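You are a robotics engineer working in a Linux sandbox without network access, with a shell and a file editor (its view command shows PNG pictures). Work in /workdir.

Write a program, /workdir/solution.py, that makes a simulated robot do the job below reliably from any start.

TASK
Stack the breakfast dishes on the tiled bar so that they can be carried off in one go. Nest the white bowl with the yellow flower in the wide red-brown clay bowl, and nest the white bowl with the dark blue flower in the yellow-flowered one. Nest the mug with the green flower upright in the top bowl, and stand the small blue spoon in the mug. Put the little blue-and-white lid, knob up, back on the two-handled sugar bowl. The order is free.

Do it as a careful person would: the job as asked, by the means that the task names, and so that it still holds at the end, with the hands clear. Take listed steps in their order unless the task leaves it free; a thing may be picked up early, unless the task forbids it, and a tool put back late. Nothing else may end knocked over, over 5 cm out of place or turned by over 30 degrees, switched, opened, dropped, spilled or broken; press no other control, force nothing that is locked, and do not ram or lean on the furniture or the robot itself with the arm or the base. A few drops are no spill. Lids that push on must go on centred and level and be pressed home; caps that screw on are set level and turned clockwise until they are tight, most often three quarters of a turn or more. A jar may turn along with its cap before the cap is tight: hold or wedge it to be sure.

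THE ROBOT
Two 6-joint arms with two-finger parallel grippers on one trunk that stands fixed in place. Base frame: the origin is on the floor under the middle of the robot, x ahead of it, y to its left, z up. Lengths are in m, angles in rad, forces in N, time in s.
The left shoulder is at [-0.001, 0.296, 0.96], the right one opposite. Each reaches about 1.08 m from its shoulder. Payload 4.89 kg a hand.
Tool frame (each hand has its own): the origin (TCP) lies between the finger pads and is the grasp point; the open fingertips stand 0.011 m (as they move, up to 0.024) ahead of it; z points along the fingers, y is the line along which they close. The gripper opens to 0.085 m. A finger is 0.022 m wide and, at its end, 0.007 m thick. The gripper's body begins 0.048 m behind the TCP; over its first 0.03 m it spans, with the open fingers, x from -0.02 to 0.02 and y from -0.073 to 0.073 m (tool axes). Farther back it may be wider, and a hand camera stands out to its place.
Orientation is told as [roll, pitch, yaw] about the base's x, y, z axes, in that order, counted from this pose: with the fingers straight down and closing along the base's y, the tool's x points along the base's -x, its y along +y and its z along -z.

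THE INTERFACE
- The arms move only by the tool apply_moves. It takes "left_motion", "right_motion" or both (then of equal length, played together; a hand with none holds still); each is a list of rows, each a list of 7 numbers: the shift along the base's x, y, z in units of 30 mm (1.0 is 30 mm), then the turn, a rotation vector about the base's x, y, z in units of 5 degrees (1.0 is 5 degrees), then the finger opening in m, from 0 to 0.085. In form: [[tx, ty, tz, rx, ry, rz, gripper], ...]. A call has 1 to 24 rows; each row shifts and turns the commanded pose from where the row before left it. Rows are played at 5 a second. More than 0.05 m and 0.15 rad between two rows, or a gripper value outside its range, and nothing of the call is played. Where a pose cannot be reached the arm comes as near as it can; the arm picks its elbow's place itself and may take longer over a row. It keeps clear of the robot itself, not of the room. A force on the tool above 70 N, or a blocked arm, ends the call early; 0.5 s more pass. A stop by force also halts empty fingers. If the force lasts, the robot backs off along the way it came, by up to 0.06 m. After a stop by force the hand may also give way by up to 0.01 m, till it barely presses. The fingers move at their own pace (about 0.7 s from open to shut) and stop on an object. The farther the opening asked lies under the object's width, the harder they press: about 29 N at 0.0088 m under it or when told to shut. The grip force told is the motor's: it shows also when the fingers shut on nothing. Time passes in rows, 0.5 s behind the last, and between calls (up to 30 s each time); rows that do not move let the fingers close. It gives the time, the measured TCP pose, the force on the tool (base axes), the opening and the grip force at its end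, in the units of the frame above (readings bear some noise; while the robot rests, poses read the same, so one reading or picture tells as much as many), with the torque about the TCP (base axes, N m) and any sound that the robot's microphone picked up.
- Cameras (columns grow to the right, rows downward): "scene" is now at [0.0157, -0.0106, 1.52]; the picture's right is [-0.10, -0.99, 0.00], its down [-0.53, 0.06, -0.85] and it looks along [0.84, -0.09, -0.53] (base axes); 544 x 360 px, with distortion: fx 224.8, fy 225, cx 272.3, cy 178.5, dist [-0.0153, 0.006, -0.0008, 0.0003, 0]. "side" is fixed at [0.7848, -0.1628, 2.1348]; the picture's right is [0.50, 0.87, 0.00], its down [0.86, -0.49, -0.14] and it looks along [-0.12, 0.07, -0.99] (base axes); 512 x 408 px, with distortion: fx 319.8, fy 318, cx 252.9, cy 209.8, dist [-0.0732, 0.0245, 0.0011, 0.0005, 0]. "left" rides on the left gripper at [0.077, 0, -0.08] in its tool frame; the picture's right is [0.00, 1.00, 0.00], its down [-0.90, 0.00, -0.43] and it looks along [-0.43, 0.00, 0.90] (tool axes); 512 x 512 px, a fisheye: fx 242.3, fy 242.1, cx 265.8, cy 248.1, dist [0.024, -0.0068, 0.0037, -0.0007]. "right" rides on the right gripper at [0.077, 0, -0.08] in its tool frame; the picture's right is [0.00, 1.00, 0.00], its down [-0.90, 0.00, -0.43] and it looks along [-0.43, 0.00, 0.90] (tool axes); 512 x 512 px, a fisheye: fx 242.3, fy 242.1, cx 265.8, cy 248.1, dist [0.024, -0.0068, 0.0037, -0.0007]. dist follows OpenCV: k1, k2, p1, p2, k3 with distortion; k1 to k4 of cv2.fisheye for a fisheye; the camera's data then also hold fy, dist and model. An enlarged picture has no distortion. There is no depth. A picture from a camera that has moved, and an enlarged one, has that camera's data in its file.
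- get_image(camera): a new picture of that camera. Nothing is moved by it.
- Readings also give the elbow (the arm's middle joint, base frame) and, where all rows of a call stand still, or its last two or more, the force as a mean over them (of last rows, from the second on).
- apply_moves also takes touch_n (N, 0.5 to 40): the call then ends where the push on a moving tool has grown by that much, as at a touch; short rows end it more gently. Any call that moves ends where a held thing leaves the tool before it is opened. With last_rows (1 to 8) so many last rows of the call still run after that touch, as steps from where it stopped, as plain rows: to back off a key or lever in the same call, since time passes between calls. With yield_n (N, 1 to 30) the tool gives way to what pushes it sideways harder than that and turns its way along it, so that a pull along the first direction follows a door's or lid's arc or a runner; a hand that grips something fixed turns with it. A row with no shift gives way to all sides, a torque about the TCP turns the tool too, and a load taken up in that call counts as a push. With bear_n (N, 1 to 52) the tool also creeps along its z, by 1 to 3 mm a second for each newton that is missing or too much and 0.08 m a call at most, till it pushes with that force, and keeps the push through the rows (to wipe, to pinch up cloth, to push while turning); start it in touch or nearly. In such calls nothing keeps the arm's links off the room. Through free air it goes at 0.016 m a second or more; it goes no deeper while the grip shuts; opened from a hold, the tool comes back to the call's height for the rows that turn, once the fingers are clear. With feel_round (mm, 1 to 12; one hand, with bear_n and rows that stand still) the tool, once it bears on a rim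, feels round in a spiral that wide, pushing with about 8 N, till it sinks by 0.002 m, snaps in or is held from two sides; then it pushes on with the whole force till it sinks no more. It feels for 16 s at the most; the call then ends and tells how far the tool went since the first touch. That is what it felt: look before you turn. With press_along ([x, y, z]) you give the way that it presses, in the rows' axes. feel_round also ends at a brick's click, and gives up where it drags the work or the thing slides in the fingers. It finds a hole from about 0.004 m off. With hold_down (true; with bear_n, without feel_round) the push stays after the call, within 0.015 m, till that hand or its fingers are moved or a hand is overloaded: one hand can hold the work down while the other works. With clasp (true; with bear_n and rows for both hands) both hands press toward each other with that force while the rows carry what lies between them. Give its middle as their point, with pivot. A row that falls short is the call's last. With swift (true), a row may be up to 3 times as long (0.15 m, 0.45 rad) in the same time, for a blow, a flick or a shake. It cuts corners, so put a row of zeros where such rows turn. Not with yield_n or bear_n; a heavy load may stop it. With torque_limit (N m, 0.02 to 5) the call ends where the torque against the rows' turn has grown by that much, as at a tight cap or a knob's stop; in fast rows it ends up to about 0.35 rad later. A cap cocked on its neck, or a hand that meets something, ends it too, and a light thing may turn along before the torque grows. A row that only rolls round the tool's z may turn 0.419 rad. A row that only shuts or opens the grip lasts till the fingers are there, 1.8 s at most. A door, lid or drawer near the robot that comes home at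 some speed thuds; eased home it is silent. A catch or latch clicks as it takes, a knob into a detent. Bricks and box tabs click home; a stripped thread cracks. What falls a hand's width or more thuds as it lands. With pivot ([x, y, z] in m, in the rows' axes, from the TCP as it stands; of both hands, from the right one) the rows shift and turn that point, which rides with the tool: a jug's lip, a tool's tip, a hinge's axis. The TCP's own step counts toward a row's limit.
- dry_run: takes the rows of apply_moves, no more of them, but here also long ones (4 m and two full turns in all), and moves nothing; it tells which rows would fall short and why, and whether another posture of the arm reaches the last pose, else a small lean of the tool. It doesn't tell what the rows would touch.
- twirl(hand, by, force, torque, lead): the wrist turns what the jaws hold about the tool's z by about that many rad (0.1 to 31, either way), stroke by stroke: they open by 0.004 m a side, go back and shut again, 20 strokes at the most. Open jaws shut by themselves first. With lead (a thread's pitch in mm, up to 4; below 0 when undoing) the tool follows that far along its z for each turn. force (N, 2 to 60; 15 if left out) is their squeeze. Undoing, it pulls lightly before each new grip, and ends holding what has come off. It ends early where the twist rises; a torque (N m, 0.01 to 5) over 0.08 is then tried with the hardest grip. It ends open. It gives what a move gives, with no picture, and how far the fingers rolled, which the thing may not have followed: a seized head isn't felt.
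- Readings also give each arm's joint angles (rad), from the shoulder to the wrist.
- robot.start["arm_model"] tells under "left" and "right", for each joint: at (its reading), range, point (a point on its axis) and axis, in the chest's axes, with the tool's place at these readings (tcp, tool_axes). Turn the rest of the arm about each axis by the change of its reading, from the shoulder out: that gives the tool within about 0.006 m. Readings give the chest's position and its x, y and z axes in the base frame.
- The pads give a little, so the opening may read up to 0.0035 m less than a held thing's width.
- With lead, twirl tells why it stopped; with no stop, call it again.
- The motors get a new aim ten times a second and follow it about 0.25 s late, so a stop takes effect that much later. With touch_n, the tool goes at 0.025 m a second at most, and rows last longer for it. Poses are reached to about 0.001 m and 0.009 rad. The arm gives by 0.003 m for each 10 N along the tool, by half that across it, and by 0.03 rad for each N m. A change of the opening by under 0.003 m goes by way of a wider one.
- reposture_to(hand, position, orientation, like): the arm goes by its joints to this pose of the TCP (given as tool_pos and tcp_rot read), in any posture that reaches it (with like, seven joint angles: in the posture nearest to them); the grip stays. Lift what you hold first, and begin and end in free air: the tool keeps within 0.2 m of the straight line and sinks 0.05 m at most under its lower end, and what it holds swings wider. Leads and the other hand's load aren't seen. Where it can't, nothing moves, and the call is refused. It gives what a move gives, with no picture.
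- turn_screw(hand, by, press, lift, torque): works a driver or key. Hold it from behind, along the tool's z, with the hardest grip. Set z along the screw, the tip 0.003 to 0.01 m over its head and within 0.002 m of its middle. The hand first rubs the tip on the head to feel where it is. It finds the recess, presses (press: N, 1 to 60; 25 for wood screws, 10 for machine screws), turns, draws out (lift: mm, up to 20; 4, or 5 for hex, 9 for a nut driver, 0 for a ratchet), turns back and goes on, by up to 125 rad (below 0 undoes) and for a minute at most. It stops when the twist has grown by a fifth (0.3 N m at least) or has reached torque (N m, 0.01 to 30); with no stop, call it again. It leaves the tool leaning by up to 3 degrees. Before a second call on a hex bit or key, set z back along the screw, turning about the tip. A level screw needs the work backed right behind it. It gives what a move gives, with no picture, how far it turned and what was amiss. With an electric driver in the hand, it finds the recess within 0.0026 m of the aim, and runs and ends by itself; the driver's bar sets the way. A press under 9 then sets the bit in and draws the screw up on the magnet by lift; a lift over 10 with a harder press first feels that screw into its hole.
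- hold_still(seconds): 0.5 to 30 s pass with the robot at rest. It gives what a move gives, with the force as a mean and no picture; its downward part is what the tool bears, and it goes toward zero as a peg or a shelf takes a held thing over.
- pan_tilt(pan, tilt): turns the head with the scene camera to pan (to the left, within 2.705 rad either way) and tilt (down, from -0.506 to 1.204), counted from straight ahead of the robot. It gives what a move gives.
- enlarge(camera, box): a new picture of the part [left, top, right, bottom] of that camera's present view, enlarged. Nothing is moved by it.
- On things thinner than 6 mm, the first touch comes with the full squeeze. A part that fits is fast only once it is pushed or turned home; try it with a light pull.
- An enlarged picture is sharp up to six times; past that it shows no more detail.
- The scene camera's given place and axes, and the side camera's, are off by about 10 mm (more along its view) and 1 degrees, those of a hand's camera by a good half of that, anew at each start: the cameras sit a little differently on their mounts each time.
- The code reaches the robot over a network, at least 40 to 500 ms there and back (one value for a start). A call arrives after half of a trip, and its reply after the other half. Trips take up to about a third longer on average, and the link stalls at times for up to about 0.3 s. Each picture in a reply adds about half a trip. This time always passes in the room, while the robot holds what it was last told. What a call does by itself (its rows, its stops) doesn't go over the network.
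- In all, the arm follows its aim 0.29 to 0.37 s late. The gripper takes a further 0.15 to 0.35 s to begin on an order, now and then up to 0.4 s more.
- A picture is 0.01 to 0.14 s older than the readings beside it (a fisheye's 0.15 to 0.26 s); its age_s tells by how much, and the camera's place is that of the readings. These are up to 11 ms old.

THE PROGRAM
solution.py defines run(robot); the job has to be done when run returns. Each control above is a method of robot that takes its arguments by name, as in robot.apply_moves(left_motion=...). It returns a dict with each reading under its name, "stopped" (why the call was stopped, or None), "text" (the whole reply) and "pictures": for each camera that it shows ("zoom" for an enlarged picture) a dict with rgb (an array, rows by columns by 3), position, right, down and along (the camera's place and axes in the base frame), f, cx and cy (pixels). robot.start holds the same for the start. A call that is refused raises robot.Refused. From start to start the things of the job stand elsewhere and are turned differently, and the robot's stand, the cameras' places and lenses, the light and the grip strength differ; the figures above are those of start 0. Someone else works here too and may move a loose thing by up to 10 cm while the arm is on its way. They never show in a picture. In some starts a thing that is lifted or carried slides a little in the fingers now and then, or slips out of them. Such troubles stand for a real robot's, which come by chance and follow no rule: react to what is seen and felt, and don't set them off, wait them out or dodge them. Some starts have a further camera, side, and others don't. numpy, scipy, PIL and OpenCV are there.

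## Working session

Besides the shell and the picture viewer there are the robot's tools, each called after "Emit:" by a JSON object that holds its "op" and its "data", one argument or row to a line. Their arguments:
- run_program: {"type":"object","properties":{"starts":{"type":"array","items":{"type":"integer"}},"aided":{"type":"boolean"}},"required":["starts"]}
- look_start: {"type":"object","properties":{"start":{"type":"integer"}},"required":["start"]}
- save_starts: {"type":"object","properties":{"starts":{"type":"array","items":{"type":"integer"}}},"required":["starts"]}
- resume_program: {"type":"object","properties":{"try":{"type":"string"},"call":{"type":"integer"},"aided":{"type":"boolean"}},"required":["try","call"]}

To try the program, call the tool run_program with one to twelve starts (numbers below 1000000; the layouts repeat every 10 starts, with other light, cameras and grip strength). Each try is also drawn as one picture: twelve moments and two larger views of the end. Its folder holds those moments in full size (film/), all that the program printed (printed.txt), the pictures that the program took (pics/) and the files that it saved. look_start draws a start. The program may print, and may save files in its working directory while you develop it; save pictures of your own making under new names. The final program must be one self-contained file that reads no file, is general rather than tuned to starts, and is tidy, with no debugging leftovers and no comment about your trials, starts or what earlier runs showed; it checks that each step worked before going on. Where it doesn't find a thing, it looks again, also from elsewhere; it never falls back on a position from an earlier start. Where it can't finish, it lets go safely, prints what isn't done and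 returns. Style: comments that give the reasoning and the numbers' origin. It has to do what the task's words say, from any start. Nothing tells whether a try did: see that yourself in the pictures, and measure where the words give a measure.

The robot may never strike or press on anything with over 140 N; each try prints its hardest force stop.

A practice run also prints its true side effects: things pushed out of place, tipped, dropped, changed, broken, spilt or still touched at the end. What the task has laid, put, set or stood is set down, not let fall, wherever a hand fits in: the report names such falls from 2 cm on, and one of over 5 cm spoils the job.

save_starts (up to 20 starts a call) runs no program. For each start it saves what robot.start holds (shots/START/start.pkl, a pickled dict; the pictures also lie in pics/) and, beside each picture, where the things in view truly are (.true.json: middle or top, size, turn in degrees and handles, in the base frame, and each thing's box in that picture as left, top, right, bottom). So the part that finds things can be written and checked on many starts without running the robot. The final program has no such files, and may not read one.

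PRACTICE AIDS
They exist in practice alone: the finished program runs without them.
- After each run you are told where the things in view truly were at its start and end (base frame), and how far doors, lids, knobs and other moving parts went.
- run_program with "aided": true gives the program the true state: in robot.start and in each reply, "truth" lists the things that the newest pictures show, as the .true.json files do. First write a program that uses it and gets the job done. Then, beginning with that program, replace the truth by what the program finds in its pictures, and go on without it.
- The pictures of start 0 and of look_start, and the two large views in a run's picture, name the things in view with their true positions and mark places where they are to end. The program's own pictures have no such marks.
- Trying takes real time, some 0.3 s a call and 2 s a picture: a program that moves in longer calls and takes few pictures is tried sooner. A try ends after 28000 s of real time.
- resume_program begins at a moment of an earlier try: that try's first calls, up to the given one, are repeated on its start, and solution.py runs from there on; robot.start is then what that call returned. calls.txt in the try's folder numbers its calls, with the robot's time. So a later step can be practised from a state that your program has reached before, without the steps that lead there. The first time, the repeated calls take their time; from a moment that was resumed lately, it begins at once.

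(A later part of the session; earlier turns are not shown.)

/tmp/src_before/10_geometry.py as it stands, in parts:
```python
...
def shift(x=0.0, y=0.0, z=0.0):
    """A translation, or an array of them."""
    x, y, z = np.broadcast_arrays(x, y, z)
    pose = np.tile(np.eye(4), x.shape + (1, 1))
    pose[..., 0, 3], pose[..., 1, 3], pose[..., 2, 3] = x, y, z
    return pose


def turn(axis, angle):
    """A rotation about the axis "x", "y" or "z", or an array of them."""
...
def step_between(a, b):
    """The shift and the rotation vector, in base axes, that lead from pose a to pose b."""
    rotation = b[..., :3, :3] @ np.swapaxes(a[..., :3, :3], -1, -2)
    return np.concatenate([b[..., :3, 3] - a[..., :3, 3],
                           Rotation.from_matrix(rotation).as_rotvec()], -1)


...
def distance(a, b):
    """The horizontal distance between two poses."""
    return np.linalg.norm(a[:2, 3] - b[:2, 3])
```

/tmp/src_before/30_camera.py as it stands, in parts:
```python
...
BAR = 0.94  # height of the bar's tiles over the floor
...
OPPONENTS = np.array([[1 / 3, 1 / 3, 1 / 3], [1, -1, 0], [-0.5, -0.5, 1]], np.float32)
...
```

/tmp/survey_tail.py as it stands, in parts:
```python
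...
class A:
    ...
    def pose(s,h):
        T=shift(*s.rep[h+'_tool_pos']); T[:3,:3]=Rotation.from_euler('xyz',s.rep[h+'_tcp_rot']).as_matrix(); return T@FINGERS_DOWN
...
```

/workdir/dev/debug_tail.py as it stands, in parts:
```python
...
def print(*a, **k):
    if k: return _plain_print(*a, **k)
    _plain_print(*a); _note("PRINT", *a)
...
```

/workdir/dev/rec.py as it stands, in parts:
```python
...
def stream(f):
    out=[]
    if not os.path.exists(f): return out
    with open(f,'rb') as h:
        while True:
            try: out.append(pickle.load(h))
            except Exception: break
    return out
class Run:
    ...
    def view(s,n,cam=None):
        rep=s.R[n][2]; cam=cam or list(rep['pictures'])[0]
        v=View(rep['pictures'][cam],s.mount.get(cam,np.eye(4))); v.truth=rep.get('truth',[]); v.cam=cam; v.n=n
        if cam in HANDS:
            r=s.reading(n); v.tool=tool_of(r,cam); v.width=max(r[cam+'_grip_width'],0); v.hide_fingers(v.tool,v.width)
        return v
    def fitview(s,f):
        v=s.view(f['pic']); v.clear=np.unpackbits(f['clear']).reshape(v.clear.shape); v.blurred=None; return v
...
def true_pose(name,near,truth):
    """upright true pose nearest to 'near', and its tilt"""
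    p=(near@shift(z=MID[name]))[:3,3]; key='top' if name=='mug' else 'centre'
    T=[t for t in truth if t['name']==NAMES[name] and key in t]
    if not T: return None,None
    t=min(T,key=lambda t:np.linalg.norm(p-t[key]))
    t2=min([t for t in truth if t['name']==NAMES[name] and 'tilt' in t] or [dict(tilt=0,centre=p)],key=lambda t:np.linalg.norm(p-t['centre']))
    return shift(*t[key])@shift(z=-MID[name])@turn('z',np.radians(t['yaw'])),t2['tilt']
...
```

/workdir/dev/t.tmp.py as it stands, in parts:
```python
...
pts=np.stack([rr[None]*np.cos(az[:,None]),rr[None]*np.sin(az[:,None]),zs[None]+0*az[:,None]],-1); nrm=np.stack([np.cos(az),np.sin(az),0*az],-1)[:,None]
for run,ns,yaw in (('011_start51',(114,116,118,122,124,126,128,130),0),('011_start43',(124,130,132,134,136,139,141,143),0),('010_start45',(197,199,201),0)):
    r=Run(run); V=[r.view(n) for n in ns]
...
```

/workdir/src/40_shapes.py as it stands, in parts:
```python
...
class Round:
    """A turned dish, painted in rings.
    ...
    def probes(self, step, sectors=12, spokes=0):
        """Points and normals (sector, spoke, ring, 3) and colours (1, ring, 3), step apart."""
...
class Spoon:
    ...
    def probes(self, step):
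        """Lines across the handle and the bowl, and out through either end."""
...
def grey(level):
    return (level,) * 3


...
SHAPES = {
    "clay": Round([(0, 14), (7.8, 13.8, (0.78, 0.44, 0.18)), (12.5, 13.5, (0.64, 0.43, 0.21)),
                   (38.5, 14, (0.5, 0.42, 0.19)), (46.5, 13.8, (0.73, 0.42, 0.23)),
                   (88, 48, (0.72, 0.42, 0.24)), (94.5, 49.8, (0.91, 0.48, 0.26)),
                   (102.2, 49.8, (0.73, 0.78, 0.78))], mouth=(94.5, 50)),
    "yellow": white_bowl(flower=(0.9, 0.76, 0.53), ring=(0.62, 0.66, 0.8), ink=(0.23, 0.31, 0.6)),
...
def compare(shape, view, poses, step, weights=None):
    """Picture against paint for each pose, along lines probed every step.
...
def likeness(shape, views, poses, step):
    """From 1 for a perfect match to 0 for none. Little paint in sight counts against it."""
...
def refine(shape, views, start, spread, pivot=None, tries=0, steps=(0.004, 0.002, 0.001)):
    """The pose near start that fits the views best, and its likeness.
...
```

```bash
cd /workdir/dev && cat > learn_mug.py <<'E'
from rec import *
cv2.setNumThreads(1)
LY=shift(z=.04)@turn('y',np.radians(88))@shift(z=-.045)
old=SHAPES['mug']; U=[];Ly=[]
for d in sorted(glob.glob('/workdir/runs/01[01]_*')):
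    r=Run(os.path.basename(d)); k=0; seen=set()
    fs=[f for f in r.F if f['name']=='mug' and f['caller']=='sight' and f['like']>.42]
    for f in fs[:4]:
        v=r.fitview(f); T,tilt=true_pose('mug',f['pose'],v.truth)
        if T is None or tilt>1 or distance(T,f['pose'])>.005: continue
        U.append((v,f['pose']))
    del r
U=U[::1][:36]
for run,ns in (('011_start51',(114,116,118,122,124,126,128,130)),('011_start43',(124,130,132,134,136,139,141,143)),('010_start45',(197,199,201))):
    r=Run(run); V=[r.view(n) for n in ns]
    T=[t for v in V for t in v.truth if 'mug' in t['name']]
    top=np.array([t['top'] for t in T if 'top' in t][0]); c=np.array([t['centre'] for t in T if 'centre' in t][0])
    y0=np.arctan2(*(c-top)[1::-1])
    p,l=max([refine(old,V,b,[.006,.006,.003,0.03,0.03,.2],shift(*(b@shift(z=.045))[:3,3]),tries=300) for b in [shift(*top[:2],BAR)@turn('z',y0+dy)@shift(x=.041)@LY for dy in(-.4,0,.4)]],key=lambda f:f[1])
    Ly+=[(v,p) for v in V if np.linalg.norm(v.pose[:3,3]-p[:3,3])<.36 and compare(old,v,p[None],.002)[1][0]>.12]
prof=[(19.5, 4.2), (28.5, 6, grey(0.57)), (33, 6, grey(0.52)), (34.5, 30, grey(0.72)),
      (34.5, 60.5, (0.79, 0.75, 0.73)), (36.5, 90.5, (0.85, 0.8, 0.76)),
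      (38.5, 90.5, grey(1.09)), (39.5, 87.3, (1.05, 1.0, 0.97)),
      (40.5, 82.3, (0.8, 0.42, 0.26)), (41, 80, (0.9, 0.85, 0.78)),
      (40.8, 74.5, (0.65, 0.75, 0.63)), (39.8, 67, (0.9, 0.95, 0.88)),
      (36.3, 20, (0.72, 0.79, 0.66)), (37.8, 10.5, (0.92, 0.92, 0.85)),
      (39.2, 6.5, (0.78, 0.5, 0.38)), (35.5, 0, (0.85, 0.82, 0.78))]
sh=Round(prof,mouth=(36.5,90.5),handles=77); C0=sh.corners.copy()
def L(s,D,st=.002): probes.cache_clear(); return np.array([likeness(s,[v],T[None],st)[0] for v,T in D])
def rep(s): return ' | '.join(str(np.round(np.percentile(L(s,D),[0,20,50]),2)) for D in (U,Ly))
print(len(U),len(Ly),'old',rep(old),'new',rep(sh),flush=True)
def score(): return L(sh,U,.0015).mean()+.6*L(sh,Ly,.0015).mean()-1e-3*(((sh.corners-C0)*1e3)**2).sum()
best=score(); inv=np.linalg.inv(OPPONENTS)
for st in(1,.5,.5):
    for A,unit in((sh.paint,.1),(sh.corners,.001)):
        for i in np.ndindex(A.shape):
            for sg in(1,-1):
                o=A[i]; A[i]=o+sg*st*unit*(.5 if A is sh.paint and i[1] else 1); s=score()
                if s>best: best=s; break
                A[i]=o
    print(round(best,3),rep(sh),flush=True)
print([(round(r*1e3,1),round(z*1e3,1),tuple(round(float(x),2) for x in inv@c)) for (r,z),c in zip(sh.corners.tolist(),np.vstack([[0,0,0],sh.paint]))],flush=True)
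E
time OMP_NUM_THREADS=1 python learn_mug.py
```

```text
36 3 old [0.42 0.54 0.63] | [0.24 0.28 0.34] new [0.35 0.52 0.55] | [0.51 0.56 0.63]
0.962 [0.42 0.56 0.6 ] | [0.49 0.55 0.63]
0.98 [0.4  0.56 0.61] | [0.51 0.55 0.62]
0.985 [0.37 0.56 0.61] | [0.51 0.56 0.64]
[(19.5, 3.7, (0.0, 0.0, 0.0)), (28.5, 5.5, (0.67, 0.67, 0.67)), (33.0, 6.0, (0.58, 0.56, 0.57)), (34.0, 30.0, (0.74, 0.72, 0.7)), (34.5, 60.5, (0.78, 0.76, 0.73)), (36.5, 91.5, (0.83, 0.8, 0.78)), (38.5, 90.5, (1.15, 1.15, 1.12)), (39.5, 87.3, (1.03, 1.0, 0.99)), (40.5, 82.3, (0.73, 0.37, 0.23)), (40.5, 80.0, (0.86, 0.81, 0.71)), (40.8, 74.5, (0.69, 0.79, 0.7)), (39.8, 67.0, (0.91, 0.96, 0.86)), (37.3, 20.0, (0.78, 0.83, 0.71)), (38.3, 10.5, (0.92, 0.92, 0.85)), (37.7, 6.5, (0.77, 0.51, 0.38)), (35.5, 0.5, (0.93, 0.92, 0.9))]
real	2m39.411s
user	2m35.118s
sys	0m3.019s
```

```bash
cd /workdir/dev && cat > t.tmp.py <<'E'
from rec import *
import collections
S=collections.defaultdict(list)
for d in sorted(glob.glob('/workdir/runs/01[01]_*')):
    F=stream(d+'/fits.pkl'); prev=None
    for f in F:
        if f['caller']=='look' and f['like']>.55 and prev and prev['caller']=='sight' and prev['name']==f['name']:
            piv=f['k']['pivot']; D=np.linalg.inv(piv)@f['pose']@np.linalg.inv(f['start'])@piv
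            S[f['name']].append((np.linalg.norm(D[:3,3])*1e3,D[2,3]*1e3,np.degrees(np.linalg.norm(step_between(np.eye(4),D)[3:]))))
        prev=f
for k,v in S.items():
    v=np.array(v); print(k,len(v),'move',np.sort(v[:,0]).round(1)[::-1][:10],'z',np.sort(v[:,1]).round(1)[::-1][:6],'turn',np.sort(v[:,2]).round(1)[::-1][:6])
E
OMP_NUM_THREADS=1 python t.tmp.py
```

```text
yellow 12 move [4.  2.6 2.6 2.4 2.4 2.4 2.3 2.3 1.8 1.8] z [-0.2 -0.6 -0.8 -1.3 -1.5 -1.5] turn [7.1 6.7 5.8 5.6 5.1 5.1]
blue 12 move [7.  3.6 3.2 3.  2.6 2.3 1.8 1.8 1.7 1.6] z [-0.1 -0.5 -0.7 -0.8 -1.  -1. ] turn [7.9 7.3 6.6 6.5 5.9 4.8]
lid 26 move [3.1 2.7 2.1 2.  2.  2.  1.8 1.3 1.3 1.2] z [0.4 0.4 0.4 0.3 0.2 0.2] turn [0.5 0.4 0.4 0.4 0.3 0.3]
mug 13 move [12.7 10.8  2.9  2.   1.9  1.7  1.4  1.2  1.2  1.1] z [12.1  9.9  0.2  0.1  0.  -0. ] turn [4.8 4.3 2.7 1.9 1.8 1.6]
spoon 25 move [3.6 1.8 1.4 1.4 1.3 1.2 1.2 1.1 1.1 1. ] z [0.8 0.8 0.7 0.6 0.5 0.5] turn [2.  0.7 0.7 0.7 0.6 0.5]
```

```bash
cd /workdir && ls -la . src dev && wc -l src/*.py && cat src/00_head.py src/10_geometry.py src/20_arm.py
```

```text
.:
total 116
drwxr-xr-x  8 agent agent  4096 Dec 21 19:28 .
drwxr-xr-x 22 root  root   4096 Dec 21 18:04 ..
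-rwxr-xr-x  1 agent agent   188 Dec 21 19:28 build.sh
drwxr-xr-x  2 agent agent  4096 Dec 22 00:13 dev
-rw-r--r--  1 agent agent   540 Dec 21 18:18 lay.py
drwxr-xr-x  2 agent agent  4096 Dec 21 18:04 pics
drwxr-xr-x 43 agent agent  4096 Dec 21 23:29 runs
drwxr-xr-x 22 agent agent  4096 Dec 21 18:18 shots
-rw-r--r--  1 agent agent 77295 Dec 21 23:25 solution.py
drwxr-xr-x  2 agent agent  4096 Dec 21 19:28 src
drwxr-xr-x  3 agent agent  4096 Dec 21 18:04 start0

dev:
total 108
drwxr-xr-x 2 agent agent 4096 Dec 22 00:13 .
drwxr-xr-x 8 agent agent 4096 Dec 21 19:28 ..
-rw-r--r-- 1 agent agent 1452 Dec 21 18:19 base0.py
-rw-r--r-- 1 agent agent 3250 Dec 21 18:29 calib_sift.py
-rw-r--r-- 1 agent agent 3130 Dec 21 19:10 data.py
-rw-r--r-- 1 agent agent 5019 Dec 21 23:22 debug_tail.py
-rw-r--r-- 1 agent agent 1197 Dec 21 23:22 disp.py
-rw-r--r-- 1 agent agent 1859 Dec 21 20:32 exp_spoon.py
-rw-r--r-- 1 agent agent 2484 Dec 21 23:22 lay.py
-rw-r--r-- 1 agent agent 1921 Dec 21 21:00 learn.py
-rw-r--r-- 1 agent agent 2725 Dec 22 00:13 learn_mug.py
-rw-r--r-- 1 agent agent 3307 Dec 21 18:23 lib0.py
-rw-r--r-- 1 agent agent  293 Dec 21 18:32 m0.pkl
-rw-r--r-- 1 agent agent  816 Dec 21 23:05 mkset.py
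-rw-r--r-- 1 agent agent  651 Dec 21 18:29 mont.py
-rw-r--r-- 1 agent agent 3433 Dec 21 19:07 mounts.pkl
-rw-r--r-- 1 agent agent  982 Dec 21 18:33 ov.py
-rw-r--r-- 1 agent agent 1463 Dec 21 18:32 prof.py
-rw-r--r-- 1 agent agent 2710 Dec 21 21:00 rec.py
-rw-r--r-- 1 agent agent  434 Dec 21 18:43 show.py
-rw-r--r-- 1 agent agent  357 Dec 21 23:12 surv.py
-rw-r--r-- 1 agent agent 1648 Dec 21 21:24 t.py
-rw-r--r-- 1 agent agent  715 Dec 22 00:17 t.tmp.py
-rw-r--r-- 1 agent agent 1882 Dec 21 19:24 t2.py
-rw-r--r-- 1 agent agent 1173 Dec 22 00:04 takes.py
-rw-r--r-- 1 agent agent 1757 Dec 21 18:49 unwrap.py

src:
total 96
drwxr-xr-x 2 agent agent  4096 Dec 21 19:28 .
drwxr-xr-x 8 agent agent  4096 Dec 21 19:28 ..
-rw-r--r-- 1 agent agent   265 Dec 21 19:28 00_head.py
-rw-r--r-- 1 agent agent  2846 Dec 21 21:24 10_geometry.py
-rw-r--r-- 1 agent agent  2510 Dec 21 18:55 20_arm.py
-rw-r--r-- 1 agent agent  8514 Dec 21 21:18 30_camera.py
-rw-r--r-- 1 agent agent 20334 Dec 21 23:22 40_shapes.py
-rw-r--r-- 1 agent agent 10835 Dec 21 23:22 50_room.py
-rw-r--r-- 1 agent agent  4278 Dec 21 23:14 60_robot.py
-rw-r--r-- 1 agent agent 22694 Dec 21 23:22 70_job.py
   10 src/00_head.py
   83 src/10_geometry.py
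   48 src/20_arm.py
  166 src/30_camera.py
  390 src/40_shapes.py
  199 src/50_room.py
   97 src/60_robot.py
  453 src/70_job.py
 1446 total
from functools import lru_cache
from itertools import combinations, product
from typing import NamedTuple

import cv2
import numpy as np
from scipy.optimize import least_squares
from scipy.spatial.distance import cdist
from scipy.spatial.transform import Rotation

# ---------------------------------------------------------------------------
# Poses (4 x 4 matrices in the base frame; metres and radians throughout)
# ---------------------------------------------------------------------------

UP = np.array([0.0, 0.0, 1.0])
FINGERS_DOWN = np.diag([-1.0, 1.0, -1.0, 1.0])  # the tool at roll = pitch = yaw = 0


def shift(x=0.0, y=0.0, z=0.0):
    """A translation, or an array of them."""
    x, y, z = np.broadcast_arrays(x, y, z)
    pose = np.tile(np.eye(4), x.shape + (1, 1))
    pose[..., 0, 3], pose[..., 1, 3], pose[..., 2, 3] = x, y, z
    return pose


def turn(axis, angle):
    """A rotation about the axis "x", "y" or "z", or an array of them."""
    i, j = {"x": (1, 2), "y": (2, 0), "z": (0, 1)}[axis]
    pose = np.tile(np.eye(4), np.shape(angle) + (1, 1))
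    pose[..., i, i] = pose[..., j, j] = np.cos(angle)
    pose[..., j, i] = np.sin(angle)
    pose[..., i, j] = -np.sin(angle)
    return pose


def nudge(step):
    """The pose of a shift (first three numbers) and a rotation vector (last three)."""
    step = np.asarray(step, float)
    pose = shift(step[..., 0], step[..., 1], step[..., 2])
    pose[..., :3, :3] = Rotation.from_rotvec(step[..., 3:].copy()).as_matrix()
    return pose


def step_between(a, b):
    """The shift and the rotation vector, in base axes, that lead from pose a to pose b."""
    rotation = b[..., :3, :3] @ np.swapaxes(a[..., :3, :3], -1, -2)
    return np.concatenate([b[..., :3, 3] - a[..., :3, 3],
                           Rotation.from_matrix(rotation).as_rotvec()], -1)


def stepped(pose, step):
    """The pose after such a step: the inverse of step_between."""
    change = nudge(step)
    result = change @ pose
    result[..., :3, 3] = pose[..., :3, 3] + change[..., :3, 3]
    return result


def line(a, b, count):
    """Evenly spaced poses from a to b, both included."""
    return stepped(a, np.linspace(0, 1, count)[:, None] * step_between(a, b))


def transform(pose, points):
    """Points (n, 3) of a pose's own frame, told in the base frame."""
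    return points @ np.swapaxes(pose[..., :3, :3], -1, -2) + pose[..., None, :3, 3]


def leaning(place, azimuth, lean=0.0, roll=0.0):
    """The tool at a place, its fingers leaning from straight down toward the azimuth."""
    return shift(*place) @ turn("z", azimuth) @ turn("y", -lean) @ turn("z", roll) @ FINGERS_DOWN


def raised(pose, height):
    return shift(z=height) @ pose


def backed_off(tool, way=0.07):
    """The tool drawn back along its fingers; 70 mm takes them clear of any dish."""
    return tool @ shift(z=-way)


def tilt_of(pose):
    """How far the z axis of a thing is from upright."""
    return np.arccos(np.clip(pose[2, 2], -1, 1))


def distance(a, b):
    """The horizontal distance between two poses."""
    return np.linalg.norm(a[:2, 3] - b[:2, 3])


# ---------------------------------------------------------------------------
# The arms
# ---------------------------------------------------------------------------

HANDS = ("left", "right")

# The right arm as robot.start["arm_model"] gives it; the left one is its mirror image.
SHOULDER = np.array([0.06, -0.42, 0.96])
UPPER_ARM, FOREARM, WRIST_SIDE, WRIST_AHEAD, WRIST_TO_TCP = 0.425, 0.392, 0.134, 0.1, 0.242
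MIRROR = np.diag([1.0, -1.0, 1.0, 1.0])
# The joints' ranges, drawn in so that the elbow stays bent and the middle wrist
# joint stays 20 degrees off the line-up in which the wrist locks.
JOINT_LOW = np.array([-2.0, -1.5, 0.25, -1.05, 0.35, -3.0])
JOINT_HIGH = np.array([2.0, 1.8, 2.6, 4.6, 2.79, 3.0])


def joints_for(hand, tool):
    """The six joint angles that give a tool pose with the elbow up; NaN if out of reach."""
    if hand == "left":
        tool = MIRROR @ tool @ MIRROR
    x, y, z = np.moveaxis(tool[..., :3, 3] - WRIST_TO_TCP * tool[..., :3, 2] - SHOULDER, -1, 0)
    with np.errstate(invalid="ignore"):
        out = np.sqrt(x * x + y * y - WRIST_SIDE ** 2)
        pan = np.arctan2(y, x) - np.arctan2(WRIST_SIDE, out)
        m = turn("z", -pan) @ tool @ FINGERS_DOWN
        pitch = np.arctan2(m[..., 0, 2], m[..., 2, 2])
        out, z = out - WRIST_AHEAD * np.cos(pitch), z + WRIST_AHEAD * np.sin(pitch)
        elbow = np.arccos((out * out + z * z - UPPER_ARM ** 2 - FOREARM ** 2)
                          / (2 * UPPER_ARM * FOREARM))
        lift = np.arctan2(out, z) - np.arctan2(FOREARM * np.sin(elbow),
                                               UPPER_ARM + FOREARM * np.cos(elbow))
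        return np.stack([pan, lift, elbow, lift + elbow - pitch,
                         np.arccos(np.clip(-m[..., 1, 2], -1, 1)),
                         -np.arctan2(m[..., 1, 0], m[..., 1, 1])], -1)


def links_for(hand, joints):
    """The frames of the elbow, the forearm's end, the wrist and the tool."""
    pan, lift, elbow, wrist1, wrist2, wrist3 = np.moveaxis(joints, -1, 0)
    at_elbow = shift(*SHOULDER) @ turn("z", pan) @ turn("y", lift) @ shift(z=UPPER_ARM)
    at_end = at_elbow @ turn("y", elbow) @ shift(z=FOREARM)
    at_wrist = at_end @ turn("y", -wrist1) @ shift(y=WRIST_SIDE)
    tool = (at_wrist @ shift(x=WRIST_AHEAD) @ turn("x", np.pi / 2 - wrist2) @ turn("z", -wrist3)
            @ FINGERS_DOWN @ shift(z=WRIST_TO_TCP))
    frames = [at_elbow, at_end, at_wrist, tool]
    return [MIRROR @ f @ MIRROR for f in frames] if hand == "left" else frames
```

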